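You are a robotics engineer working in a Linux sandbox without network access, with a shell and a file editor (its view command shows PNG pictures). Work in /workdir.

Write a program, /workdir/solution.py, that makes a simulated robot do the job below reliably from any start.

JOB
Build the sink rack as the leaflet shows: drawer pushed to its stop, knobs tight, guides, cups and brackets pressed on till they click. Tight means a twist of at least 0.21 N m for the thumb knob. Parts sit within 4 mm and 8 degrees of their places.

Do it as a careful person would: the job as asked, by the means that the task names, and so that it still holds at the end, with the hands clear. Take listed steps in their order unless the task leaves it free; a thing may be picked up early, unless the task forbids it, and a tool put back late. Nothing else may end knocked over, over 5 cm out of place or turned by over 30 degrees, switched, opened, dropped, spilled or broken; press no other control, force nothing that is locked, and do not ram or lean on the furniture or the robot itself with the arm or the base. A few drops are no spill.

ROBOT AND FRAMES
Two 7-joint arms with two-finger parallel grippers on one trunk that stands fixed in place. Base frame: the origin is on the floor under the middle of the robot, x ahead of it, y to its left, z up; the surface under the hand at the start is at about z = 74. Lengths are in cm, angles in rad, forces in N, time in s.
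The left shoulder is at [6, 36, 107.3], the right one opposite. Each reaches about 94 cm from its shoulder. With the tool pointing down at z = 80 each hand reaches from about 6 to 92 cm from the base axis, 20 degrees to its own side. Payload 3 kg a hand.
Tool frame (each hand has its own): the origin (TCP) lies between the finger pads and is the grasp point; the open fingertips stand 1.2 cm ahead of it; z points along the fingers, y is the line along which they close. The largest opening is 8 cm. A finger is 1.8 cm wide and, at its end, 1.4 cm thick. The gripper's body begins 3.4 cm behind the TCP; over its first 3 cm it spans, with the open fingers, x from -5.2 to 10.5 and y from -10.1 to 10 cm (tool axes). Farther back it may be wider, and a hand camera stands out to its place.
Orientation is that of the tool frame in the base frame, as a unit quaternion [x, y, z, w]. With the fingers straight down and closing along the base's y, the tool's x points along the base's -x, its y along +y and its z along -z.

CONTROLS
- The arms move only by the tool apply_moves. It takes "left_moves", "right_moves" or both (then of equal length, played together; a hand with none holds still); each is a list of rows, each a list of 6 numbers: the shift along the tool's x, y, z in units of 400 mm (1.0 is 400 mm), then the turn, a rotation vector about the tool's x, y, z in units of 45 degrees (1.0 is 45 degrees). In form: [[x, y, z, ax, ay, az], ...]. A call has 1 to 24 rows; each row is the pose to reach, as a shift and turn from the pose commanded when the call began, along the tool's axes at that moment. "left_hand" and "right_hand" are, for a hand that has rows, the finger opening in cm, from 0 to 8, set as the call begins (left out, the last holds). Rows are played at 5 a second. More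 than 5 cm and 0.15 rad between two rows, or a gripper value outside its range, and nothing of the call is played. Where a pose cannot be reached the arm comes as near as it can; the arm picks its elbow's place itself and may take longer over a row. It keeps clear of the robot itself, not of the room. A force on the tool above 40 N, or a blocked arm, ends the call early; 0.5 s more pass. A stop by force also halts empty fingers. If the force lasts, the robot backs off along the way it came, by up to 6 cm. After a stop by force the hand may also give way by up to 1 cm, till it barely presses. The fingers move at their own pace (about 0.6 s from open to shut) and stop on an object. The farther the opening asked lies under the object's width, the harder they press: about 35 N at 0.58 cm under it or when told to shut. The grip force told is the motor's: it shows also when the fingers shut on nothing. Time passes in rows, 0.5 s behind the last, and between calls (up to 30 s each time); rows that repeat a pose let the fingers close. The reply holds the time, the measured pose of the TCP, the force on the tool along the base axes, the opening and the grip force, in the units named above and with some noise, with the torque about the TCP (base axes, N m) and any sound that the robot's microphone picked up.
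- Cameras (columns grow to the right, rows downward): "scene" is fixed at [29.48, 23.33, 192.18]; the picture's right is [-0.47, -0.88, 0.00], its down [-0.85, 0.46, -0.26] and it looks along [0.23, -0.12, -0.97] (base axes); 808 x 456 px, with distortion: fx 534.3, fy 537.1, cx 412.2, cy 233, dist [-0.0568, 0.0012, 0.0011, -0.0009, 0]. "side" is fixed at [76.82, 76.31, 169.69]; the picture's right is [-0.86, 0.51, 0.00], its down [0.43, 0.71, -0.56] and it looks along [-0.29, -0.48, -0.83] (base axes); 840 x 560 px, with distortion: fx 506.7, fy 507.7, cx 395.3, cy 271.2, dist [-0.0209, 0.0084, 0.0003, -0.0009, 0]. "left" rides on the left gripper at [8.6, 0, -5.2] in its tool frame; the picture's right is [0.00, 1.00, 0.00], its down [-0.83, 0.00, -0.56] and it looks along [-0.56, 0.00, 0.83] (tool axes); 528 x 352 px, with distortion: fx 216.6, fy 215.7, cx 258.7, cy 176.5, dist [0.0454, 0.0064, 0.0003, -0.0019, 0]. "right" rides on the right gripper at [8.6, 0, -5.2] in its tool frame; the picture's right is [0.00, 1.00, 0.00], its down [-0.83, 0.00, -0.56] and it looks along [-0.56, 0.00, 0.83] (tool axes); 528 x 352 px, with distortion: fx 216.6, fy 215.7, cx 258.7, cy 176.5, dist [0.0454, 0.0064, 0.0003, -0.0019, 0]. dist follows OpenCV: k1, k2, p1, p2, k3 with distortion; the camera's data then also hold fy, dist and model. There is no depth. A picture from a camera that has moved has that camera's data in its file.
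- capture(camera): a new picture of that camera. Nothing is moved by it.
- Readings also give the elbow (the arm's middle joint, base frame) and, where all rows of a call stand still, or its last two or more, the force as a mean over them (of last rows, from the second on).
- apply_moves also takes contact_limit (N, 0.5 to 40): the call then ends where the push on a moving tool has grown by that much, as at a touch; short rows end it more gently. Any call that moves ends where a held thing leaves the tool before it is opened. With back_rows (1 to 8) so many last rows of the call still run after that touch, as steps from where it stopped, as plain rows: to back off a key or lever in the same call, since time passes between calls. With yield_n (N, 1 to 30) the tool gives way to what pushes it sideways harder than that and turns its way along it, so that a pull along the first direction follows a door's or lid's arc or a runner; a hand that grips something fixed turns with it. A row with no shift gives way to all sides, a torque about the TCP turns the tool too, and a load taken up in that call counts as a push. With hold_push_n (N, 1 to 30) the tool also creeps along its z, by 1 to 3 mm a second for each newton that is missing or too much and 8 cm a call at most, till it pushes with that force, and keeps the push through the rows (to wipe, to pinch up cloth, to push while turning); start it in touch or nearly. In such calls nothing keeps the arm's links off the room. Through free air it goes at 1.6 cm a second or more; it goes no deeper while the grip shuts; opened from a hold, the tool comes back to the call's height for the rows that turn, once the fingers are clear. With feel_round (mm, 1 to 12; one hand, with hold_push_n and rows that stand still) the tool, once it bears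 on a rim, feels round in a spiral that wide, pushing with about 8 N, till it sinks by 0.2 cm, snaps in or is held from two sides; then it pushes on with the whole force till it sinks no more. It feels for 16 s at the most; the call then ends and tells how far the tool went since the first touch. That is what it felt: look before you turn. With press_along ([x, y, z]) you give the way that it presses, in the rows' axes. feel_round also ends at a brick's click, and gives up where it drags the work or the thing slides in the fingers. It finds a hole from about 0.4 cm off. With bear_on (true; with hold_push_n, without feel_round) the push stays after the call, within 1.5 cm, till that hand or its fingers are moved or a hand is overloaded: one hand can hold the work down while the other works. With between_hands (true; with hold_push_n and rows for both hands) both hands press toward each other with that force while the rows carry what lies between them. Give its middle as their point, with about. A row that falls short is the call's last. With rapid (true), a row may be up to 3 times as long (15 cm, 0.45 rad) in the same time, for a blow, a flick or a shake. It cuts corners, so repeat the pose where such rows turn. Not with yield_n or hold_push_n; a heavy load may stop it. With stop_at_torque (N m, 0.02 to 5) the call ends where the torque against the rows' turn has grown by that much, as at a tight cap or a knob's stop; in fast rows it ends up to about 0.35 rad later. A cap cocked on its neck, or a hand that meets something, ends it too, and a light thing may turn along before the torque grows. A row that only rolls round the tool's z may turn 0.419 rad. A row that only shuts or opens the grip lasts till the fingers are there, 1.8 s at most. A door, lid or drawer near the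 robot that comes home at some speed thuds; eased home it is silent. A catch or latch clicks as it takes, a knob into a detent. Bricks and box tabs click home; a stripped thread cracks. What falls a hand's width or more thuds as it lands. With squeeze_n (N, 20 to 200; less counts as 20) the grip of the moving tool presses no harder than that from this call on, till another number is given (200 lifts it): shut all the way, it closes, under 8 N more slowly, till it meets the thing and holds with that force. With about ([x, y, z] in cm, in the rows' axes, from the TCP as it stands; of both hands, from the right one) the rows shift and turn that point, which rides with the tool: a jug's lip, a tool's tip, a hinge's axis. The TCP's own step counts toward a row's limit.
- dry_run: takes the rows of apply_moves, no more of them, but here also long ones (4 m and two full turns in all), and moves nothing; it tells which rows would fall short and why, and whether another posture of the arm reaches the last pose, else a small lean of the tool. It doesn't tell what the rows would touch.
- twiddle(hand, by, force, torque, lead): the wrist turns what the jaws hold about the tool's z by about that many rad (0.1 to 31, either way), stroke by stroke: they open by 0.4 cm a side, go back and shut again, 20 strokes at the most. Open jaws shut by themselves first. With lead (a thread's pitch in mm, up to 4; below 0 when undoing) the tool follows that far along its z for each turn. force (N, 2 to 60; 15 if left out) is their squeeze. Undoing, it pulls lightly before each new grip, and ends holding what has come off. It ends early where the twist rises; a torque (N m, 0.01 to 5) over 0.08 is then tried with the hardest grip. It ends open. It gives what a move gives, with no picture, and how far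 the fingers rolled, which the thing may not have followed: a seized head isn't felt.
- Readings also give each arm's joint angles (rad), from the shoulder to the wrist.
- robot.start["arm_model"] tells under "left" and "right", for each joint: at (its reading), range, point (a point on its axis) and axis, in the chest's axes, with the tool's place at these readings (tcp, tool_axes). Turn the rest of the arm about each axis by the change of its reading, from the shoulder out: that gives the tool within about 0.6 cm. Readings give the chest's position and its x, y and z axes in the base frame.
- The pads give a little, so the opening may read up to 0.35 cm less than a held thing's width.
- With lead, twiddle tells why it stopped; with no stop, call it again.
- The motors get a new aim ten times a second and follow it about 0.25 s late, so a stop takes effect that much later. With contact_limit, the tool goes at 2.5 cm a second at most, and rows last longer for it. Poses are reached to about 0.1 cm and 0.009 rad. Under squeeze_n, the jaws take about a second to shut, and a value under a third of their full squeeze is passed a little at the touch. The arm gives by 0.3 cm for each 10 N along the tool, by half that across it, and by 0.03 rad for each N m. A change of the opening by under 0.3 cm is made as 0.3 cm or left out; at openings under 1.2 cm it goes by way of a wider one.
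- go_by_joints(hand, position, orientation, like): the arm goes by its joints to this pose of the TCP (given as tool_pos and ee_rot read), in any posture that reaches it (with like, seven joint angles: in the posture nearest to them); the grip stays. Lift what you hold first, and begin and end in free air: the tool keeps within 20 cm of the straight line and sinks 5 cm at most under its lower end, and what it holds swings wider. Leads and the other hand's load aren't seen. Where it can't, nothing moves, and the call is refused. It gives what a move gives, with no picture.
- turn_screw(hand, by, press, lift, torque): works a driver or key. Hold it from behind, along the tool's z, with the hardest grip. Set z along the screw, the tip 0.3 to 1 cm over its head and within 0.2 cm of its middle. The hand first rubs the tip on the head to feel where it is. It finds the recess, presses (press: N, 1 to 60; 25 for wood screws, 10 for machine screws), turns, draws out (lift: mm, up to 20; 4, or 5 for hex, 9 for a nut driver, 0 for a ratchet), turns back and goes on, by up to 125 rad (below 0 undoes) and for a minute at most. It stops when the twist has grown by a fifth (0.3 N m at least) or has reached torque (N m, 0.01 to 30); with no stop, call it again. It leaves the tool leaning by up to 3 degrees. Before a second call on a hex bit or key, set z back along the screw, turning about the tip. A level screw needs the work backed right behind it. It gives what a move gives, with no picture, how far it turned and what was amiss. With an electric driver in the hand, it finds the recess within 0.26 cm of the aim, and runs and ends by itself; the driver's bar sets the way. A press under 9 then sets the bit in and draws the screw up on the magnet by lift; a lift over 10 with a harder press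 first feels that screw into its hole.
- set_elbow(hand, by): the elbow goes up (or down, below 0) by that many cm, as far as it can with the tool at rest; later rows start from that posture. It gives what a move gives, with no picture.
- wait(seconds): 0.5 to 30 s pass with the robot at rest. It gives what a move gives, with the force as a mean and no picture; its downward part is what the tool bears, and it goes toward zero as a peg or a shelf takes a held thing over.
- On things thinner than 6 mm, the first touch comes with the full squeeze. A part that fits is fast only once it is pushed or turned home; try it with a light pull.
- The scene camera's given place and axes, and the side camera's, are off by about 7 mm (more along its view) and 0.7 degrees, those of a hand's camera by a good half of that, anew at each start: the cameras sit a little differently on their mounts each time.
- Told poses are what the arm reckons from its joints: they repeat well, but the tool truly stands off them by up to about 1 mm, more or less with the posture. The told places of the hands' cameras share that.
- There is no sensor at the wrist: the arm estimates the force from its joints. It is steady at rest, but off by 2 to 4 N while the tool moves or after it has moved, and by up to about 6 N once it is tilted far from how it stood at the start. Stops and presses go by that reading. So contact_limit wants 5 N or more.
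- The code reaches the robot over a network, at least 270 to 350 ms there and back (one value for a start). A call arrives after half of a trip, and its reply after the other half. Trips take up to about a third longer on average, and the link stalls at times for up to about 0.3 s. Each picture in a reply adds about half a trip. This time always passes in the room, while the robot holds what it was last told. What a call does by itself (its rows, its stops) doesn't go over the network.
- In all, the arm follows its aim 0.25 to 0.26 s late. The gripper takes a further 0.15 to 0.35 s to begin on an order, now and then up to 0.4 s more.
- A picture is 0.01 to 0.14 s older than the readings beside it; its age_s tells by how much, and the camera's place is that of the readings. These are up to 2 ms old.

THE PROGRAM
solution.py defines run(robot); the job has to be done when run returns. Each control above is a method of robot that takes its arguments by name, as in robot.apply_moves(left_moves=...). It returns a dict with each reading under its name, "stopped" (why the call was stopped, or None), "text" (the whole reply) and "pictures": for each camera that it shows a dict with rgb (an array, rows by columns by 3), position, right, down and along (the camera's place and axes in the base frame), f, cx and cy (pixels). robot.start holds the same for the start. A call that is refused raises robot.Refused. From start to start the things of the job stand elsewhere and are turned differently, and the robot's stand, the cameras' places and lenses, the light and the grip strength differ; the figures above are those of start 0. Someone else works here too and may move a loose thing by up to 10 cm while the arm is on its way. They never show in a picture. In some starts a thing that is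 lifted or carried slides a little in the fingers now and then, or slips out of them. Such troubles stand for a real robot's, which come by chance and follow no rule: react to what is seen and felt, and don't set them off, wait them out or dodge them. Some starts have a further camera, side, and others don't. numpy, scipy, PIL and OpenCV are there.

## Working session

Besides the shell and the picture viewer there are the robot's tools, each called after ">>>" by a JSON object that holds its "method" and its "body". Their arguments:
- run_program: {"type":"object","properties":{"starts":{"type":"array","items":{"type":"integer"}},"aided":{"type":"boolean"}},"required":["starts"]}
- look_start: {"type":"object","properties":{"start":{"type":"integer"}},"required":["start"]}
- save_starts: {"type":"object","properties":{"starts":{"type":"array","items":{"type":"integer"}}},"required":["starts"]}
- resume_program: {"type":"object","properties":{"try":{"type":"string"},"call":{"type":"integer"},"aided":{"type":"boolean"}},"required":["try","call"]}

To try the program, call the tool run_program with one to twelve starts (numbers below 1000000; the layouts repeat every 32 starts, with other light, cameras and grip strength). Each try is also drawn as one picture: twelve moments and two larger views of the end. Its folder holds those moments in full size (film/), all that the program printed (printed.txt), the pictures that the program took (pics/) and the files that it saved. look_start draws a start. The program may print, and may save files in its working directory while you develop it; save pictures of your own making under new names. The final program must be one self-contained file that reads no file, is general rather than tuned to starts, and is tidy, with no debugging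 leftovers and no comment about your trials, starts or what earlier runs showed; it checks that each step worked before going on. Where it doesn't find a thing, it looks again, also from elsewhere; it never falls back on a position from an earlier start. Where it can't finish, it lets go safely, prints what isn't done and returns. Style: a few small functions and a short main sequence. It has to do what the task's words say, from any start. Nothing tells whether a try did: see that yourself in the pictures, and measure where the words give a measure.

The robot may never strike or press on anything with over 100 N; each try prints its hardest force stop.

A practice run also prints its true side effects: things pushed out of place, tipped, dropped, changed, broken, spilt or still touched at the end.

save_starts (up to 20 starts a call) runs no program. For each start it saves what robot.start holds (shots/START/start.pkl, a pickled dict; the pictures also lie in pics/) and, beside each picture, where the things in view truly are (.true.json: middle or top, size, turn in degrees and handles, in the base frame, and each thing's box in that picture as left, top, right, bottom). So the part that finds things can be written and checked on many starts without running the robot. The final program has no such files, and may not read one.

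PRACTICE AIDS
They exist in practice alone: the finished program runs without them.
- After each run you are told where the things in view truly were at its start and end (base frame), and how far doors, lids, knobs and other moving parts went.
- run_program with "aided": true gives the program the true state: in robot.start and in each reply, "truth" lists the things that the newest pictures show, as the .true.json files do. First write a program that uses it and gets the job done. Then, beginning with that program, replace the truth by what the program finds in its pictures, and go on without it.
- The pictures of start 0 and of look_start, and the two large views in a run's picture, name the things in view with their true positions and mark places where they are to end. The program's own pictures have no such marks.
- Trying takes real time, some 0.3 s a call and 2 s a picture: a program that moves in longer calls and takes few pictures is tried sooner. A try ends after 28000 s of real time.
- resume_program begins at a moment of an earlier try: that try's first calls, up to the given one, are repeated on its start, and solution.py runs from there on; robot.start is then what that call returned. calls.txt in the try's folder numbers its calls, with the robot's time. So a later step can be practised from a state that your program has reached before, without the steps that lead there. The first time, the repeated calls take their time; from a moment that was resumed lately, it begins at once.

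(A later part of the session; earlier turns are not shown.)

```bash
cd /workdir && cat src/a_geom.py src/b_models.py
```

```text
"""Builds the sink rack with two arms, guided by the hand cameras.

Every part is found by fitting its model to pictures. A part that lies the wrong way for its place is
passed from hand to hand until one hand has a grip that can fit it. Lengths are in cm; a pose is a
4 x 4 matrix.
"""
import contextlib
import copy
import functools
import itertools
from dataclasses import dataclass, field, replace

import cv2
import numpy as np
from scipy.linalg import eigh
from scipy.ndimage import map_coordinates
from scipy.spatial.transform import Rotation

cv2.setNumThreads(1)
RANDOM = np.random.default_rng(0)
X, Y, Z = np.eye(3)
SAME = np.eye(4)
TABLE, TABLE_DEPTH = 74.0, 70.0


class Trouble(Exception):
    """A step did not go as it should."""


class Blocked(Trouble):
    """An arm has no way to where it was to go."""


# ------------------------------------------------------------------ geometry

def unit(v):
    return v / (np.linalg.norm(v, axis=-1, keepdims=True) + 1e-12)


def shift(*v):
    pose = np.eye(4)
    pose[:3, 3] = np.ravel(v)
    return pose


def turn(axis, degrees):
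    pose = np.eye(4)
    pose[:3, :3] = cv2.Rodrigues(unit(np.asarray(axis, float)) * np.radians(degrees))[0]
    return pose


def frame(origin, approach, closing):
    """Pose with its z along `approach` and its y toward `closing`."""
    z = unit(np.asarray(approach, float))
    y = unit(closing - np.dot(closing, z) * z)
    pose = shift(origin)
    pose[:3, :3] = np.column_stack([np.cross(y, z), y, z])
    return pose


def inv(pose):
    return np.linalg.inv(pose)


def carry(pose, points):
    """The points as one pose, or each of many poses, carries them."""
    points = np.asarray(points, float)
    origin = pose[..., :3, 3] if points.ndim == 1 else pose[..., None, :3, 3]
    return points @ np.swapaxes(pose[..., :3, :3], -1, -2) + origin


def twist(pose):
    """Shift and rotation vector of a pose."""
    return np.concatenate([pose[..., :3, 3], Rotation.from_matrix(pose[..., :3, :3]).as_rotvec()], axis=-1)


def untwist(six):
    pose = shift(six[:3])
    pose[:3, :3] = cv2.Rodrigues(np.array(six[3:], float))[0]
    return pose


def gap(a, b):
    """Distance and angle (degrees) between two poses."""
    six = twist(inv(a) @ b)
    return np.linalg.norm(six[:3]), np.degrees(np.linalg.norm(six[3:]))


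def raised(pose, height):
    return shift(0, 0, height) @ pose


def backed(pose, distance):
    return pose @ shift(0, 0, -distance)


def spaced(a, b, pitch):
    """Points at the middles of equal steps from a to b."""
    count = max(1, int(round(np.linalg.norm(b - a) / pitch)))
    return a + np.outer((np.arange(count) + 0.5) / count, b - a)


def circle(radius, a=0.0, b=0.0, sides=20):
    angles = np.arange(sides) * 2 * np.pi / sides
    return np.c_[a + radius * np.cos(angles), b + radius * np.sin(angles)]


def oblong(xs, ys):
    return [(xs[0], ys[0]), (xs[1], ys[0]), (xs[1], ys[1]), (xs[0], ys[1])]


def about(middle, half):
    return middle - half, middle + half


def anticlockwise(outline):
    flat = np.array(outline, float)
    return flat if cv2.contourArea(flat.astype(np.float32), oriented=True) > 0 else flat[::-1]


class Prism:
    """A convex outline drawn out along one axis; `curved` marks an outline that stands for a curve."""

    def __init__(self, outline, span, tint=None, axis=2, curved=False):
        flat, up = anticlockwise(outline), np.eye(3)[axis]
        bottom, top = (np.roll(np.c_[flat, np.full(len(flat), level)], axis + 1, axis=1) for level in sorted(span))
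        sides = unit(np.cross(np.roll(bottom, -1, axis=0) - bottom, up))
        self.tint, self.corners = tint, np.vstack([bottom, top])
        self.normals = np.vstack([sides, -up, up])
        self.offsets = np.r_[(sides * bottom).sum(1), -up @ bottom[0], up @ top[0]]
        self.edges = []
        for i, j in zip(range(len(flat)), np.roll(range(len(flat)), -1)):
            self.edges += [(bottom[i], bottom[j], sides[i], -up, False), (top[i], top[j], sides[i], up, False),
                           (bottom[j], top[j], sides[i], sides[j], curved)]


def block(xs, ys, zs, tint=None):
    return Prism(oblong(xs, ys), zs, tint)


def cylinder(radius, span, tint=None, at=(0, 0), axis=2):
    return Prism(circle(radius, *at), span, tint, axis, curved=True)


def walls(xs, ys, zs, thick, tint=None):
    inner = (ys[0] + thick, ys[1] - thick)
    return [block(xs, (ys[0], inner[0]), zs, tint), block(xs, (inner[1], ys[1]), zs, tint),
            block((xs[0], xs[0] + thick), inner, zs, tint), block((xs[1] - thick, xs[1]), inner, zs, tint)]


class Shape:
    """A union of prisms, with points along its edges. `marks` are patches on top: (outline, height, tint)."""

    def __init__(self, pieces, marks=(), pitch=0.3):
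        self.pieces = pieces
        self.corners = np.vstack([piece.corners for piece in pieces])
        self.middle = (self.corners.min(0) + self.corners.max(0)) / 2
        self.radius = np.linalg.norm(self.corners - self.middle, axis=1).max()
        self.normals = np.vstack([piece.normals for piece in pieces])
        self.offsets = np.concatenate([piece.offsets for piece in pieces])
        self.firsts = np.cumsum([0] + [len(piece.offsets) for piece in pieces[:-1]])
        self.patches = [(piece.corners, piece.tint) for piece in pieces if piece.tint]
        edges = [(*edge, False) for piece in pieces for edge in piece.edges]
        for outline, height, tint in marks:
            ring = np.c_[anticlockwise(outline), np.full(len(outline), height)]
            self.patches.append((ring, tint))
            edges += [(a, b, Z, Z, False, True) for a, b in zip(ring, np.roll(ring, -1, axis=0))]
        self.patch_corners = np.array([corner for corners, _ in self.patches for corner in corners])
        self.patch_firsts = np.cumsum([0] + [len(corners) for corners, _ in self.patches])
        runs = [spaced(a, b, pitch) for a, b, *_ in edges]
        points, edge_of = np.vstack(runs), np.repeat(np.arange(len(edges)), [len(run) for run in runs])
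        start, end, face_a, face_b, curved, mark = (np.array(column)[edge_of] for column in zip(*edges))
        along = unit(end - start)
        keep = mark | np.where(curved, self.depth(points + 0.01 * face_a) > 0, self.is_crease(points, along, face_a))
        self.points, self.along, self.face_a, self.face_b, self.curved = (column[keep] for column in (points, along, face_a, face_b, curved))

    def depth(self, points):
        """About the distance from the surface, below zero inside."""
        return np.maximum.reduceat(points @ self.normals.T - self.offsets, self.firsts, axis=1).min(1)

    def is_crease(self, points, along, face):
        """Whether the union really has an edge there, not a seam in a flat face or inside it."""
        across = np.cross(along, face)
        angles = (np.arange(24) + 0.5) * np.pi / 12
        inside = sum(self.depth(points + 0.02 * (np.cos(a) * face + np.sin(a) * across)) < 1e-6 for a in angles)
        return (inside != 12) & (inside < 23)

    def hides(self, points, eye, margin=-0.012):
        """Whether the shape, grown by the margin, lies between each point and the eye."""
        near = points @ self.normals.T - self.offsets - margin
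        slope = (eye @ self.normals.T - self.offsets - margin) - near
        crossing = -near / np.where(np.abs(slope) < 1e-9, 1e-9, slope)
        enter = np.maximum.reduceat(np.where(slope < -1e-9, crossing, 0.0), self.firsts, axis=1)
        leave = np.minimum.reduceat(np.where(slope < -1e-9, 1.0, crossing), self.firsts, axis=1)
        return (enter < np.minimum(leave, 1.0)).any(1)

    def seen_from(self, eye):
        """Indices of the edge points that show from the eye."""
        to_eye = eye - self.points
        front_a, front_b = (to_eye * self.face_a).sum(1) > 0, (to_eye * self.face_b).sum(1) > 0
        index = np.flatnonzero(np.where(self.curved, front_a != front_b, front_a | front_b))
        return index[~self.hides(self.points[index], eye)]


# ------------------------------------------------------------------ the hand

FINGERTIP, HALF_FINGER, WIDEST = 1.2, 0.9, 8.0
BODY = np.array([[(-2.2, -10.1, -5.0), (2.2, 10.1, -3.4)], [(-3.1, -10.1, -10.3), (3.1, 10.1, -5.0)],
                 [(3.0, -2.0, -9.5), (10.5, 2.0, -4.8)], [(-5.2, -1.8, -8.8), (-3.0, 1.8, -4.6)],
                 [(-4.4, -4.4, -16.0), (4.4, 4.4, -10.3)]]) + [(-0.5, -0.5, -0.5), (0.5, 0.5, 0.2)]
HAND_BALLS = np.array([(0, y, -7, 4.6) for y in (-7.5, -2.5, 2.5, 7.5)] + [(0, y, -1.3, 2.6) for y in (-3.5, 0, 3.5)]
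                      + [(8, 0, -7, 3.4), (0, 0, -13, 5), (0, 0, -21, 6.5)], float)


def hand_boxes(narrow, wide):
    """Lowest and highest corners of the boxes that the hand fills between two openings."""
    steps = [(HALF_FINGER, 1.4, -0.5, FINGERTIP), (1.05, 2.0, -1.7, -0.5), (1.05, 2.7, -3.4, -1.7)]
    fingers = [[(-half, narrow / 2, back), (half, wide / 2 + thick, front)] for half, thick, back, front in steps]
    return np.vstack([fingers, np.sort(np.multiply(fingers, (1, -1, 1)), axis=1), BODY])


def skin(boxes, pitches):
    """Points on the faces of the boxes."""
    points = []
    for (low, high), pitch in zip(boxes, pitches):
        grid = np.array(list(itertools.product(*(np.linspace(a, b, int((b - a) / pitch) + 2) for a, b in zip(low, high)))))
        points.append(grid[((grid == low) | (grid == high)).any(1)])
    return np.vstack(points)


@functools.lru_cache(64)
def hand_skin(narrow, wide):
    return skin(hand_boxes(narrow, wide), [0.7] * 6 + [1.4] * 4 + [2.5])


def outside(boxes, points):
    """How far the nearest of the points is from the boxes."""
    return np.maximum(boxes[:, None, 0] - points, points - boxes[:, None, 1]).max(2).min()


def box_gaps(boxes, others, poses):
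    """Least gap between the boxes and the other boxes, for each pose of these."""
    theirs = poses[:, :3, :3].swapaxes(1, 2)
    mine = np.broadcast_to(np.eye(3), theirs.shape)
    axes = np.concatenate([mine, theirs, unit(np.cross(mine[:, :, None], theirs[:, None])).reshape(-1, 9, 3)], axis=1).swapaxes(1, 2)
    (a, half_a), (b, half_b) = ((some.mean(-2) @ along, np.ptp(some, axis=-2) / 2 @ np.abs(along))
                                for some, along in ((boxes, axes), (others, theirs @ axes)))
    b += poses[:, None, :3, 3] @ axes
    return (np.abs(a[:, :, None] - b[:, None]) - half_a[:, :, None] - half_b[:, None]).max(3).min((1, 2))


def finger_pieces(opening):
    outlines = [[(0, -0.5), (0, 1.2), (1.35, 1.2), (1.65, -0.5)], [(0.8, -0.5), (1.65, -0.5), (2.1, -1.5), (1.1, -1.5)],
                [(1.1, -1.5), (2.1, -1.5), (2.8, -2.8), (2.8, -4.5), (1.6, -4.5)]]
    return [Prism((np.array(outline) + (opening / 2, 0)) * (side, 1), about(0, half), tint, axis=0)
            for side in (-1, 1) for outline, half, tint in zip(outlines, (0.95, 1.0, 1.05), ('dark', None, None))]


# ------------------------------------------------------------------ the parts

@dataclass(eq=False)
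class Grip:
    """Where the tool stands on a part. `fits` marks a grip with which the part can be put in its place. The open fingers
    leave `play` on each side and may stay back by `give`. Grips of one `family` differ only by a turn that leaves the part alike."""
    pose: np.ndarray
    width: float
    cost: float
    fits: bool
    play: float
    give: float
    family: int = 0

    @property
    def opening(self):
        return min(WIDEST, self.width + 2 * self.play)

    def boxes(self):
        """What the hand fills as it comes in along its axis and closes."""
        return hand_boxes(self.width, self.opening) - [[[0, 0, 6], [0, 0, 0]]]


def pinch(tip, approach, closing, width, tilts=(0,), cost=0.0, fits=False, play=0.7, give=0.45):
    """Grips whose fingertips come as far as `tip`: one for each tilt and each side for the camera."""
    grips = []
    for tilt in tilts:
        lead = FINGERTIP * np.cos(np.radians(tilt)) + HALF_FINGER * abs(np.sin(np.radians(tilt)))
        pose = frame(tip - lead * approach, approach, closing) @ turn(Y, tilt)
        grips += [Grip(pose @ turn(Z, roll), width, cost + abs(tilt) / 40, fits, play, give) for roll in (0, 180)]
    return grips


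def leaning(*degrees):
    return (0, *degrees, *(-angle for angle in degrees))


@dataclass(eq=False)
class Kind:
    """A sort of thing. Each of its `cues` is a tint, the points where it may show best and the size of the patch; `rests` are
    the ways it can lie flat and `leans` some ways it can lean; `alike` are the turns that leave it the same, `twins` those
    that leave it nearly so but for some dark `telltales`, and `spin` is the axis about which it is round. `plain` is the merit
    that it has when well seen."""
    name: str
    shape: Shape
    cues: list = ()
    rests: list = field(default_factory=lambda: [SAME])
    leans: list = field(default_factory=list)
    grips: list = field(default_factory=list)
    alike: list = field(default_factory=lambda: [SAME])
    spin: np.ndarray = None
    yaws: range = range(0, 360, 15)
    margin: float = 0.05
    twins: list = ()
    dark_parts: list = ()
    plain: float = 0.55

    def levers(self, pose):
        """How far the thing, in that pose, reaches out from each of the room's axes through its middle."""
        corners = (self.shape.corners - self.shape.middle) @ pose[:3, :3].T
        return np.sqrt(((corners ** 2).sum(1, keepdims=True) - corners ** 2).max(0))

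    def spread(self, pose):
        """How far off a first guess at its pose may be."""
        loose, levers = bool(self.leans), self.levers(pose)
        return np.r_[[0.4 + 0.05 * self.shape.radius] * 2, 0.3 * loose, [0.12 * loose] * 2, 0.4 / np.sqrt(levers[2] + 3)]

    def slack(self, pose):
        """How far off a good guess may be."""
        turning = np.minimum(0.35 / self.levers(pose), 0.15)
        return np.r_[0.35, 0.35, 0.15, turning[:2] if self.leans else [0.004] * 2, turning[2]]

    def angle(self, pose, other):
        """Degrees between two poses, as far as they can be told apart."""
        if self.spin is None:
            return min(gap(pose @ same, other)[1] for same in self.alike)
        axis = other[:3, :3] @ self.spin
        return np.degrees(np.arccos(np.clip(max((pose @ same)[:3, :3] @ self.spin @ axis for same in self.alike), -1, 1)))

    def __post_init__(self):
        grips = []
        for (family, grip), same in itertools.product(enumerate(self.grips), self.alike):
            pose = same @ grip.pose
            fresh = all(np.abs(pose - other.pose).max() > 1e-6 for other in grips)
            if fresh and outside(grip.boxes(), carry(inv(pose), self.shape.points)) > -0.04:
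                grips.append(replace(grip, pose=pose, family=family))
        self.grips = grips


def turns(axis, count):
    return [turn(axis, 360 * k / count) for k in range(count)]


SIDES = (-1, 1)
PLATE_TOP, POST_LENGTH, SHELF_FLOOR, SHELF_TOP, SHELF_WALL = 1.38, 12.5, 0.4, 2.85, 7.1
STUDS = [(11.0 * u, 5.5 * v) for v in (1, -1) for u in SIDES]
RACK_MIDDLE, GUIDE_SPAN, BRACKET_SPAN, CUP_SPAN = -0.1, 8.9, 5.88, 4.22


def base_kind():
    pieces = [block(about(0, 12.6), about(0, 8.1), (0, PLATE_TOP), 'white'),
              block(about(0, 5.95), (7.54, 8.1), (PLATE_TOP, 2.7), 'dark')]
    for u, v in STUDS:
        pieces += walls(about(u, 1.2), about(v + RACK_MIDDLE, 1.2), (PLATE_TOP, 3.77), 0.3, 'white')
    holes = [(circle(0.33, u * GUIDE_SPAN, RACK_MIDDLE + v * 2.6, 12), PLATE_TOP, 'dark') for u in SIDES for v in SIDES]
    return Kind('base', Shape(pieces, holes), [('white', (0, 0, 1.2), 18), ('dark', (0, 7.8, 2.2), 3)], plain=0.46)


def guide_kind():
    pieces = [block(about(0, 0.5), about(0, 3.8), (0, 2), 'dark')]
    pieces += [cylinder(0.29, (-0.78, 0), 'dark', (0, v * 2.6)) for v in SIDES]
    grips = pinch((0, 0, 0.25), -Z, X, 1, leaning(15, 30), fits=True) + pinch((0, 0, 1.1), -Z, X, 1, leaning(20), 1, True)
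    grips += pinch((0, 2.3, 0.25), -Z, X, 1, leaning(20), 0.6, give=1.1) + pinch((0, 0, 1.7), Z, X, 1, cost=0.6, give=1.1)
    for v in (-1.1, 0, 1.1):
        grips += pinch((-0.3, v, 1), -X, Z, 2, leaning(15, 30), give=0.5)
    grips += pinch((0, 2.1, 1), -Y, X, 1, leaning(25)) + pinch((-0.3, 0, 1), -X, Y, 7.6, leaning(15, 30), 7)
    rests = [turn(Y, 90), SAME, turn(Y, 180)]
    leans = [turn(Y, 90) @ turn(Z, side * 12) for side in SIDES] + [turn(Y, 110), turn(Y, 70)]
    return Kind('guide', Shape(pieces, pitch=0.2), [('dark', [(0, 0, 1), (0, 2.4, 1)], 3.5)], rests, leans, grips, turns(Z, 2),
                twins=[shift(Z) @ roll @ shift(-Z) for roll in turns(Y, 8)[1:]], dark_parts=[Shape(pieces[:1]), Shape(pieces[1:], pitch=0.15)], plain=0.66)


def drawer_kind():
    pieces = walls(about(0, 8.25), about(0, 6.5), (0, 6), 0.25, 'beige')
    pieces += [block(about(0, 8), about(0, 6.25), (0, 0.3), 'beige'), block(about(0, 2), (-8.1, -6.5), (3.4, 4.7))]
    grips = pinch((0, 6.38, 3.9), -Z, Y, 0.25, leaning(15, 30), 2.5, True, 1.0)
    for u in SIDES:
        grips += pinch((u * 8.13, 0, 3.9), -Z, X, 0.25, leaning(15, 30), fits=True, play=1.0)
        grips += pinch((u * 3.5, -6.38, 3.9), -Z, Y, 0.25, leaning(15), 3, True, 1.0)
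    return Kind('drawer', Shape(pieces, pitch=0.5), [('beige', (0, 0, 3), 13)], grips=grips, twins=[turn(Z, 180)],
                dark_parts=[Shape(pieces[-1:], pitch=0.2)], plain=0.5)


def post_kind():
    pieces = [block(about(0, 0.8), about(0, 0.8), (0, POST_LENGTH), 'wood'), cylinder(0.28, (POST_LENGTH, 14.1))]
    grips = pinch((0, 0, 10.7), -Z, Y, 1.6, leaning(15, 30), fits=True)
    for height in (3, 6.2):
        grips += pinch((-0.65, 0, height), -X, Y, 1.6, leaning(20), 0.3)
    return Kind('post', Shape(pieces), [('wood', (0, 0, 7), 2)], [SAME, turn(Y, 90)], [turn(Y, 80)], grips, turns(Z, 4),
                twins=turns(Z, 16)[1:4])


def shelf_kind():
    pieces = [block(about(0, 12.5), about(0, 7.3), (0, SHELF_FLOOR), 'white')]
    pieces += walls(about(0, 8.64), about(0, 7.3), (SHELF_FLOOR, SHELF_TOP), 0.39, 'white')
    pieces += [block(about(0, 4), (-7.33, -7.3), (0.62, 2.2), 'green')]
    for v, span, half in ((-SHELF_WALL, BRACKET_SPAN, 1.14), (SHELF_WALL, CUP_SPAN, 2.26)):
        pieces += [block(about(a * span + b * half, 0.12), about(v, 0.2), (SHELF_TOP, 3.16), 'dark') for a in SIDES for b in SIDES]
    marks = [(oblong(about(0, 4), (-6.5, -4.5)), SHELF_FLOOR, 'green')]
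    marks += [(circle(0.47, u, v, 12), SHELF_FLOOR, 'dark') for u, v in STUDS]
    grips = []
    for side in SIDES:
        grips += pinch((0, side * SHELF_WALL, 0.8), -Z, Y, 0.39, leaning(15, 30), fits=True, play=0.9)
        grips += pinch((side * 8.45, 0, 0.8), -Z, X, 0.39, leaning(15, 30), 0.8, True, 0.9)
    return Kind('shelf', Shape(pieces, marks), [('green', (0, -5.5, SHELF_FLOOR), 4)], grips=grips, plain=0.38)


def knob_kind():
    pieces = [cylinder(0.8, (0, 2.2), 'brass'), cylinder(1.4, (2.2, 3.76), 'dark')]
    grips = pinch((0, 0, 2.3), -Z, Y, 2.8, fits=True) + pinch((-0.95, 0, 3.1), -X, Y, 2.8, leaning(15, 30))
    grips += pinch((-0.95, 0, 1.05), -X, Y, 1.6, leaning(15, 30), 0.2) + pinch((0, 0, 1.6), Z, Y, 1.6, cost=0.2)
    grips += pinch((-0.95, 0, 1.88), -X, Z, 3.76, leaning(22), 1.5, give=0.85)
    rests, leans = ([turn(Y, tilt) for tilt in tilts] for tilts in ((90, 0, 180), (76, 64, 103)))
    cues = [('brass', (0, 0, 1.1), 2), ('dark', (0, 0, 3.5), 3)]
    return Kind('knob', Shape(pieces, pitch=0.2), cues, rests, leans, grips, turns(Z, 16), Z)


def hook(half, tint):
    """The cap and the lip that go over a wall of the shelf; the lip lies toward -y."""
    lip = [(-0.22, 0), (-0.55, 0), (-0.55, -1.2), (-0.5, -1.2), (-0.22, -0.95)]
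    return [block(about(0, half), about(0, 0.55), (0, 1), tint), Prism(lip, about(0, half), tint, axis=0)]


def bracket_kind():
    leg = [(0.22, 0), (0.55, 0), (0.55, -2.4), (0.5, -2.4), (0.22, -2.15)]
    arm = [[(0.55, -2.4), (0.55, -0.4), (2.05, -0.4), (2.2, -0.55), (2.2, -2.4)], oblong((2.2, 3.3), (-2.4, -1.8)),
           [(3.75, -2.4), (3.75, -0.4), (3.45, -0.4), (3.3, -0.55), (3.3, -2.4)]]
    pieces = hook(0.9, 'orange') + [Prism(leg, about(0, 0.9), 'orange', axis=0)]
    pieces += [Prism(outline, about(0, 0.6), 'orange', axis=0) for outline in arm]
    grips = pinch((0, 0, -0.2), -Z, Y, 1.1, leaning(15, 30), fits=True) + pinch((0, 2.0, -2.0), -Z, X, 1.2, leaning(20), 0.5)
    grips += pinch((0, 2.1, -0.75), Z, X, 1.2, leaning(20, 40)) + pinch((0, 1.2, -1.6), -Y, X, 1.2, leaning(20), 0.2)
    for side in SIDES:
        grips += pinch((side * 0.45, 0, 0.8), side * X, Y, 1.1, leaning(15, 30), give=0.9)
        grips += pinch((side * 0.3, 1.6, -0.8), side * X, Y, 4.3, leaning(15, 30), 1, give=0.6)
        grips += pinch((side * 0.45, 1.8, -1.4), side * X, Z, 2, leaning(15, 30), 0.5, give=0.7)
    rests, leans = ([turn(Y, side * tilt) @ turn(Z, side * -5.6) for side in SIDES for tilt in tilts] for tilts in ((90,), (105, 75)))
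    rests += [SAME, turn(X, 90), turn(X, -90), turn(X, 203)]
    return Kind('bracket', Shape(pieces, pitch=0.15), [('orange', (0, 1.1, -1), 3.5)], rests, leans, grips)


def cup_kind():
    pieces = hook(2.0, 'green') + [block(about(0, 2.5), ys, (-6, 0), 'green') for ys in ((0.22, 0.5), (4.57, 4.85))]
    pieces += [Prism([(u * 2.8, 0.52), (u * 2.5, 0.22), (u * 2.5, 4.85), (u * 2.8, 4.55)], (-6, 0), 'green') for u in SIDES]
    pieces += [block(about(0, 2.5), (0.5, 4.57), (-6, -5.7), 'green')]
    grips = pinch((0, 0, -0.6), -Z, Y, 1.1, leaning(15, 30), fits=True) + pinch((0, 2.9, -2.2), -Z, X, 5.6, leaning(20), 0.5, give=1)
    grips += pinch((0, 2.5, -3.8), Z, X, 5.6, leaning(25), 0.2) + pinch((0, 2.53, -3.8), Z, Y, 4.63, leaning(25), 0.2)
    for side in SIDES:
        grips += pinch((0, 2.53 + side * 0.1, -4.3), side * Y, X, 5.6, leaning(15, 30), give=1.2)
        grips += pinch((-side * 0.4, 2.53, -4.3), side * X, Y, 4.63, leaning(15, 30), give=1.5)
    rests = [SAME, turn(X, 81), turn(X, -90), turn(Y, 90), turn(Y, -90)]
    return Kind('cup', Shape(pieces), [('green', (0, 2.4, -3), 6)], rests, [turn(X, 193)], grips)


def rod_kind():
    pieces = [cylinder(0.48, about(0, 6.8), 'brass', axis=0)]
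    pieces += [cylinder(0.72, (side * 6.8, side * 7.65), 'brass', axis=0) for side in SIDES]
    grips = pinch((0, 0, -0.5), -Z, Y, 0.96, leaning(20), fits=True, give=0.6)
    grips += pinch((2.6, 0, -0.5), -Z, Y, 0.96, leaning(20), 0.6, True, give=0.6)
    grips += pinch((5.7, 0, -0.5), -Z, Y, 0.96, leaning(20), 2, give=0.6)
    return Kind('rod', Shape(pieces), [('brass', [(0, 0, 0), (3, 0, 0), (6, 0, 0)], 3.5)], [SAME], [turn(Y, 8), turn(Y, 16)], grips,
                [a @ b for a in turns(X, 24) for b in turns(Z, 2)], X, range(0, 360, 10))


def tray_kind(fixtures):
    pieces = [block(about(0, 13.17), about(0, 15.67), (0, 0.4), 'grey'), *walls(about(0, 13.5), about(0, 16), (0, 1.05), 0.33, 'grey')]
    pieces += [block(about(u, a), about(v, b), (0.4, top), 'grey') for u, v, a, b, top in fixtures]
    return Kind('tray', Shape(pieces, pitch=0.6), margin=0, plain=0.4)


def leaflet_kind():
    drawings = [(u, v, 1.5, 1.0) for u, v in ((5, 24), (-15, 13.5), (-5, 13.5), (5, 13.5), (15, 13.5), (-10, 5))]
    marks = [(oblong(about(u, a), about(v, b)), 0, 'beige') for u, v, a, b in drawings]
    marks += [(oblong((7.8, 12.2), (8, 9)), 0, 'green')]
    return Kind('leaflet', Shape([block(about(0, 21), (0.5, 31), (-0.5, 0), 'white')], marks, 1.0), rests=[turn(X, 61)])


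@functools.lru_cache(16)
def hand_kind(opening):
    body = [block(*zip(low, high)) for low, high in BODY]
    return Kind('hand', Shape(finger_pieces(opening) + body, pitch=99), margin=0.25)


BASE, GUIDE, DRAWER, POST, SHELF = base_kind(), guide_kind(), drawer_kind(), post_kind(), shelf_kind()
KNOB, BRACKET, CUP, ROD, LEAFLET = knob_kind(), bracket_kind(), cup_kind(), rod_kind(), leaflet_kind()
DRAWER_TRAY = tray_kind([(7.5, -6.8, 4.5, 0.2, 3.15), (10, 0.45, 0.92, 0.9, 1.9), (10, 10.4, 0.92, 0.9, 1.9),
                         (-5, -13.1, 0.3, 1, 1.8), (5, -13.1, 0.3, 1, 1.8)])
SHELF_TRAY = tray_kind([(u * 3.2, -4.97, 1.25, 1.25, 2) for u in (-3, -1, 1, 3)]
                       + [(u * 3.3, -11.55, 0.22, 0.22, 1.2) for u in (-3, -1, 1, 3)])
FLOORS = {DRAWER_TRAY: 0.4, SHELF_TRAY: 0.4, BASE: PLATE_TOP, DRAWER: 0.3, SHELF: SHELF_FLOOR}
COUNTS = {BASE: 1, DRAWER: 1, SHELF: 1, POST: 4, CUP: 2, ROD: 1, KNOB: 4, BRACKET: 2, GUIDE: 2}


@dataclass(eq=False)
class Thing:
    """A thing where it is; `fitted` marks a part of the rack, `stuck` lists the headings in which it would not slide."""
    kind: Kind
    pose: np.ndarray
    fitted: bool = False
    stuck: list = field(default_factory=list)

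    @property
    def middle(self):
        return carry(self.pose, self.kind.shape.middle)


UNSEEN = Thing(Kind('room that may be taken', Shape([block((25, 110), (-70, 85), (0, 15), 'white'),
                                                     block((76, 110), (-35, 50), (0, 26))], pitch=99)), shift(0, 0, TABLE))
```

```bash
cd /workdir && cat src/c_motion.py
```

```text
# ------------------------------------------------------------------ room to move

class Relief:
    """How high things stand over each spot of the table, as they are and grown sideways."""
    CELL, CORNER, SIZE = 0.2, np.array([15.0, -80.0]), np.array([520, 880])

    def __init__(self, things, ground):
        self.top = ground.astype(np.float32)
        for thing in things:
            for piece in thing.kind.shape.pieces:
                self.add(piece, thing.pose)
        self.near, self.wide = (cv2.dilate(self.top, np.ones((size, size))) for size in (3, 21))

    def crowding(self):
        """How much stands round each spot."""
        return cv2.GaussianBlur(self.wide - TABLE, (0, 0), 5 / self.CELL)

    def add(self, piece, pose):
        corners = carry(pose, piece.corners)
        cells = (corners[:, :2] - self.CORNER) / self.CELL
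        low, high = (np.clip(end, 0, self.SIZE).astype(int) for end in (cells.min(0) - 1, cells.max(0) + 2))
        if (high > low).all():
            covered = np.zeros(high - low, np.uint8)
            cv2.fillConvexPoly(covered, cv2.convexHull(((cells - low)[:, ::-1] * 16).astype(np.int32)), 1, shift=4)
            spots = self.CORNER + (np.argwhere(covered) + low) * self.CELL - pose[:2, 3]
            normals = piece.normals @ pose[:3, :3].T
            up = normals[:, 2] > 0.3
            roof = pose[2, 3] + ((piece.offsets[up] - spots @ normals[up, :2].T) / normals[up, 2]).min(1)
            window = self.top[low[0]:high[0], low[1]:high[1]]
            window[covered > 0] = np.maximum(window[covered > 0], np.minimum(roof, corners[:, 2].max()))

    @classmethod
    def under(cls, points, layer):
        cells = np.clip(np.rint((points[..., :2] - cls.CORNER) / cls.CELL).astype(int), 0, cls.SIZE - 1)
        return layer[cells[..., 0], cells[..., 1]]

    def headroom(self, points, layer):
        """Least height of each set of points over what lies under them."""
        return (points[..., 2] - self.under(points, layer)).min(-1)


BALL_BOTTOM = np.vstack([-Z] + [np.c_[circle(np.sin(a), sides=10), np.full(10, -np.cos(a))] for a in (0.7, 1.35)])


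def undersides(balls):
    points = balls[..., None, :3] + balls[..., None, 3:] * BALL_BOTTOM
    return points.reshape(*balls.shape[:-2], -1, 3)


def apart(balls, others):
    """Least gap between two sets of balls (x, y, z, radius)."""
    a, b = balls[..., :, None, :], others[..., None, :, :]
    return (np.linalg.norm(a[..., :3] - b[..., :3], axis=-1) - a[..., 3] - b[..., 3]).min((-1, -2))


def between(start, goal, step=4.7, long_way=False):
    """Poses on the straight way to the goal; `long_way` rolls the other way round the tool's axis."""
    change = inv(start) @ goal
    x, y, z, w = Rotation.from_matrix(change[:3, :3]).as_quat()
    roll = (np.degrees(2 * np.arctan2(z, w)) + 180) % 360 - 180
    swing = twist(change @ turn(Z, -roll))[3:]
    roll -= 360 * np.sign(roll) * long_way
    angle = np.hypot(np.linalg.norm(swing), np.radians(roll))
    count = int(max(np.linalg.norm(change[:3, 3]) / step, angle / 0.14)) + 1
    return [start @ untwist(np.r_[change[:3, 3], swing] * t) @ turn(Z, roll * t) for t in np.arange(1, count + 1) / count]


def arch(heights):
    """The lowest line without dips that stays over the heights."""
    line = np.array(heights, float)
    for i, j in itertools.combinations(range(len(line)), 2):
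        line[i:j + 1] = np.maximum(line[i:j + 1], np.linspace(heights[i], heights[j], j - i + 1))
    return line


# ------------------------------------------------------------------ the arms

DOWN = frame((0, 0, 0), -Z, Y)
EASY_POSTURE = np.array([0, 0.2, 0, 1.9, 0, 1.0, 0])
POSTURE_PULL = np.array([0, 0, 0.25, 0, 0.08, 0, 0])
EASY_REACH, FULL_REACH = 51, 79


class Arm:
    """One arm: its readings, its kinematics and what it holds (`load`, by `grip`, at `hold` in the tool's frame)."""

    def __init__(self, shop, side):
        self.shop, self.side, self.load, self.grip, self.hold = shop, side, None, None, SAME
        start = shop.robot.start
        model, chest = start['arm_model'][side], np.array(start['chest axes'])
        self.at, self.home, self.limits = self.joints, self.pose, np.array(model['range'])
        self.limits[3, 0], self.limits[5] = 0.5, (-0.1, 3.0)
        self.axes, self.pivots = np.array(model['axis']) @ chest, np.array(model['point']) @ chest + start['chest position']
        self.screws = np.zeros((7, 4, 4))
        self.screws[:, :3, :3] = np.cross(np.eye(3), unit(self.axes)[:, None])
        self.screws[:, :3, 3] = np.cross(self.pivots, unit(self.axes))
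        self.camera_fix = SAME

    def reading(self, name):
        return np.array(self.shop.readings[f'{self.side}_{name}'], float)

    @property
    def joints(self):
        return self.reading('joint angles')

    @property
    def width(self):
        return float(self.reading('width'))

    @property
    def pose(self):
        pose = shift(self.reading('tool_pos'))
        pose[:3, :3] = Rotation.from_quat(self.reading('ee_rot')).as_matrix()
        return pose

    @property
    def other(self):
        return next(arm for arm in self.shop.arms if arm is not self)

    def reach(self, spot):
        return np.linalg.norm((spot - self.pivots[0])[:2])

    def chain(self, joints):
        """Tool poses, and the joints' pivots and axes, for many postures."""
        angles = (joints - self.at)[:, :, None, None]
        steps = SAME + np.sin(angles) * self.screws + (1 - np.cos(angles)) * (self.screws @ self.screws)
        links = np.stack(list(itertools.accumulate(steps.swapaxes(0, 1), np.matmul)), axis=1)
        pivots, axes = (np.einsum('nkij,kj->nki', links[..., :3, :3], v) for v in (self.pivots, self.axes))
        return links[:, 6] @ self.home, pivots + links[..., :3, 3], axes

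    def approach(self, joints, goals, pull):
        """One step of the postures toward the goals, and how far off they were."""
        tools, pivots, axes = self.chain(joints)
        turning = Rotation.from_matrix(goals[:, :3, :3] @ tools[:, :3, :3].swapaxes(1, 2)).as_rotvec()
        miss = np.c_[(goals - tools)[:, :3, 3] / 40, turning]
        size = np.linalg.norm(miss, axis=1, keepdims=True)
        lever = np.concatenate([np.cross(axes, tools[:, None, :3, 3] - pivots) / 40, axes], axis=2)
        cramp = np.maximum(0, self.limits[:, 0] + 0.4 - joints) - np.maximum(0, joints - self.limits[:, 1] + 0.4)
        drift = pull * (0.3 * cramp - POSTURE_PULL * joints)
        wanted = miss * np.minimum(1, 0.6 / (size + 1e-9)) - np.einsum('nki,nk->ni', lever, drift)
        step = lever @ np.linalg.solve(lever.swapaxes(1, 2) @ lever + 2e-3 * np.eye(6), wanted[..., None])
        return joints + drift + step[..., 0], size[:, 0] * 40

    def strain(self, joints):
        """A cost for postures near the ends of the joints' travel or with a twisted arm."""
        margin = np.minimum(joints - self.limits[:, 0], self.limits[:, 1] - joints)
        cost = 8 * (np.maximum(0, 0.5 - margin) ** 2).sum(1) + 0.25 * joints[:, 4] ** 2 + 0.25 * joints[:, 2] ** 2
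        return np.where(margin.min(1) > 0.08, cost, np.inf)

    def postures(self, goals):
        """A posture for each goal and its strain, endless where the goal is out of reach."""
        joints, roll = np.tile(EASY_POSTURE, (len(goals), 1)), self.limits[6].mean()
        for pull in [1] * 16 + [0] * 5:
            joints, miss = self.approach(joints, goals, pull)
            joints[:, :6] = np.clip(joints[:, :6], *self.limits[:6].T)
            joints[:, 6] = (joints[:, 6] - roll + np.pi) % (2 * np.pi) + roll - np.pi
        return joints, np.where(miss < 0.3, self.strain(joints), np.inf)

    def follow(self, poses):
        """The postures along a way from where the arm is, and the worst miss on it."""
        joints, postures, worst = self.joints[None], [], 0
        for pose in poses:
            for pull in (0.5, 0, 0):
                joints, miss = self.approach(joints, pose[None], pull)
                joints = np.clip(joints, *self.limits.T)
            postures.append(joints[0])
            worst = max(worst, miss[0])
        return np.array(postures), worst

    def balls(self, joints=None):
        """Balls that cover the arm (the first six) and its hand, for each posture."""
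        tools, pivots, axes = self.chain(self.joints[None] if joints is None else joints)
        wrist, elbow = pivots[:, 5], pivots[:, 3]
        centres = [wrist + 6 * axes[:, 5], wrist - 6 * axes[:, 5], 0.7 * wrist + 0.3 * elbow, 0.4 * wrist + 0.6 * elbow,
                   elbow, (elbow + pivots[:, 0]) / 2]
        centres = np.concatenate([np.stack(centres, axis=1), carry(tools, HAND_BALLS[:, :3])], axis=1)
        radii = np.r_[6, 6, 8.5, 8.5, 9, 9, HAND_BALLS[:, 3]]
        return np.concatenate([centres, np.broadcast_to(radii[:, None], (*centres.shape[:2], 1))], axis=2)

    def boxes(self):
        """Boxes that cover the hand and its load, in the tool's frame."""
        if not self.load:
            return hand_boxes(0, WIDEST)
        corners = carry(self.hold, self.load.kind.shape.corners)
        return np.vstack([hand_boxes(self.width, self.width), [[corners.min(0), corners.max(0)]]])

    def arm_gaps(self, joints, others):
        """Least gap between this arm and the other, but for that between the hands, for each pair of postures."""
        mine, theirs = self.balls(joints), self.other.balls(others)
        return np.minimum(apart(mine[:, :6], theirs), apart(mine, theirs[:, :6]))

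    def gaps(self, joints):
        """How near this arm comes to the other in each of the postures."""
        hands = box_gaps(self.boxes(), self.other.boxes(), inv(self.chain(joints)[0]) @ self.other.pose)
        return np.minimum(hands, self.arm_gaps(joints, self.other.joints[None]))

    def costs(self, goals, relief):
        """Strain of each goal, endless where the arm cannot take it or would touch things; and the postures."""
        joints, strain = self.postures(goals)
        clear = relief.headroom(undersides(self.balls(joints)[:, :6]), relief.wide) > 0
        return np.where(clear & (backed(goals, 6)[:, 0, 3] < self.shop.wall - 15), strain, np.inf), joints

    def outline(self):
        """Points of the hand and its load, or of the empty hand at any opening, in the tool's frame."""
        if not self.load:
            return hand_skin(0, WIDEST)
        return np.vstack([hand_skin(*[round(self.width, 1)] * 2), carry(self.hold, self.load.kind.shape.points[::3])])

    def play(self, poses, opening=None, **options):
        """Moves through the poses; returns the last reply."""
        if opening is not None:
            options[f'{self.side}_hand'] = float(np.clip(opening, 0, WIDEST))
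        for first in range(0, len(poses), 21):
            rows = twist(inv(self.pose) @ np.array(poses[first:first + 21])) / np.repeat([40, np.pi / 4], 3)
            reply = self.shop.call('apply_moves', **{f'{self.side}_moves': rows.tolist()}, **options)
            if reply['stopped']:
                break
        return reply

    def glide(self, poses, opening=None):
        """Moves through the poses in free air."""
        stopped = self.play(poses, opening)['stopped']
        if stopped:
            raise Trouble(f'the {self.side} arm was stopped: {stopped}')

    def slide(self, goal, step=2.5, opening=None):
        self.glide(between(self.pose, goal, step), opening)

    def withdraw(self, distance):
        """Draws the hand back along its axis, slowly at first."""
        start = self.pose
        self.slide(backed(start, 3), 0.8)
        self.slide(backed(start, distance), 3.5)

    def route(self, goal, relief, long_way):
        """Poses that go up, over whatever is in the way, and down to the goal."""
        start, (step, margin) = self.pose, (2.3, 1.5 + self.load.kind.shape.radius / 4) if self.load else (3.5, 1.5)
        level = np.array([start] + between(start, goal, step, long_way))
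        heights = level[:, 2, 3] + np.maximum(0, margin - relief.headroom(carry(level, self.outline()), relief.wide))
        for _ in range(2):
            level[:, 2, 3] = arch(heights)
            joints, miss = self.follow(level)
            room = relief.headroom(undersides(self.balls(joints)[:, :6]), relief.wide)
            heights = level[:, 2, 3] + np.maximum(0, 1 - room)
            if room.min() > 0:
                break
        level[:, 2, 3] = arch(heights)
        rise = between(start, level[0], step) + [level[0]] if level[0, 2, 3] > start[2, 3] + 0.2 else []
        poses = [pose for a, b in zip(level, level[1:]) for pose in between(a, b)]
        poses += [level[-1]] + between(level[-1], goal, 2.3) if level[-1, 2, 3] > goal[2, 3] + 0.01 else []
        return rise, poses, joints, miss

    def travel(self, goal, opening=None, clearance=3.0):
        """Takes the tool to the goal, clear of the things and of the other arm. The fingers open once they have room."""
        relief = self.shop.relief()
        rise, poses, joints, miss = way = self.route(goal, relief, False)
        if miss > 1:
            rise, poses, joints, miss = min(way, self.route(goal, relief, True), key=lambda way: way[-1])
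        if self.gaps(joints).min() < min(clearance, self.gaps(self.joints[None])[0] - 0.5):
            if clearance < 1 or self.other.load or gap(self.other.pose, self.other.rest)[0] < 5:
                raise Blocked('the other arm is in the way')
            self.other.park()
            return self.travel(goal, opening, clearance)
        if rise and (opening or 0) > self.width + 1:
            self.glide(rise)
            rise = []
        if miss > 3 or abs(self.joints[2]) > 1.4 and not self.shop.holder:
            self.play([self.pose], opening)
            self.swing_to(goal)
        else:
            self.glide(rise + poses + poses[-1:], opening)
        distance, angle = gap(self.pose, goal)
        if distance > 1 or angle > 3:
            self.swing_to(goal)

    def swing_to(self, goal):
        """Reaches the goal in a fresh posture by way of the joints, high over the table."""
        if gap(self.other.pose, self.other.rest)[0] > 5 and not self.other.load:
            self.other.park()
        high, above = (raised(pose, max(0, 116 - pose[2, 3])) for pose in (self.pose, goal))
        self.slide(high, 4.5)
        self.shop.call('go_by_joints', hand=self.side, position=above[:3, 3].tolist(), like=self.postures(goal[None])[0][0].tolist(),
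                       orientation=Rotation.from_matrix(above[:3, :3]).as_quat().tolist())
        self.slide(goal, 4)
        if gap(self.pose, goal)[0] > 1:
            raise Blocked(f'the {self.side} arm falls short')

    @property
    def rest(self):
        return shift(40, self.pivots[0, 1] * 1.45, 112) @ DOWN

    def park(self):
        self.travel(self.rest, clearance=0.5)
```

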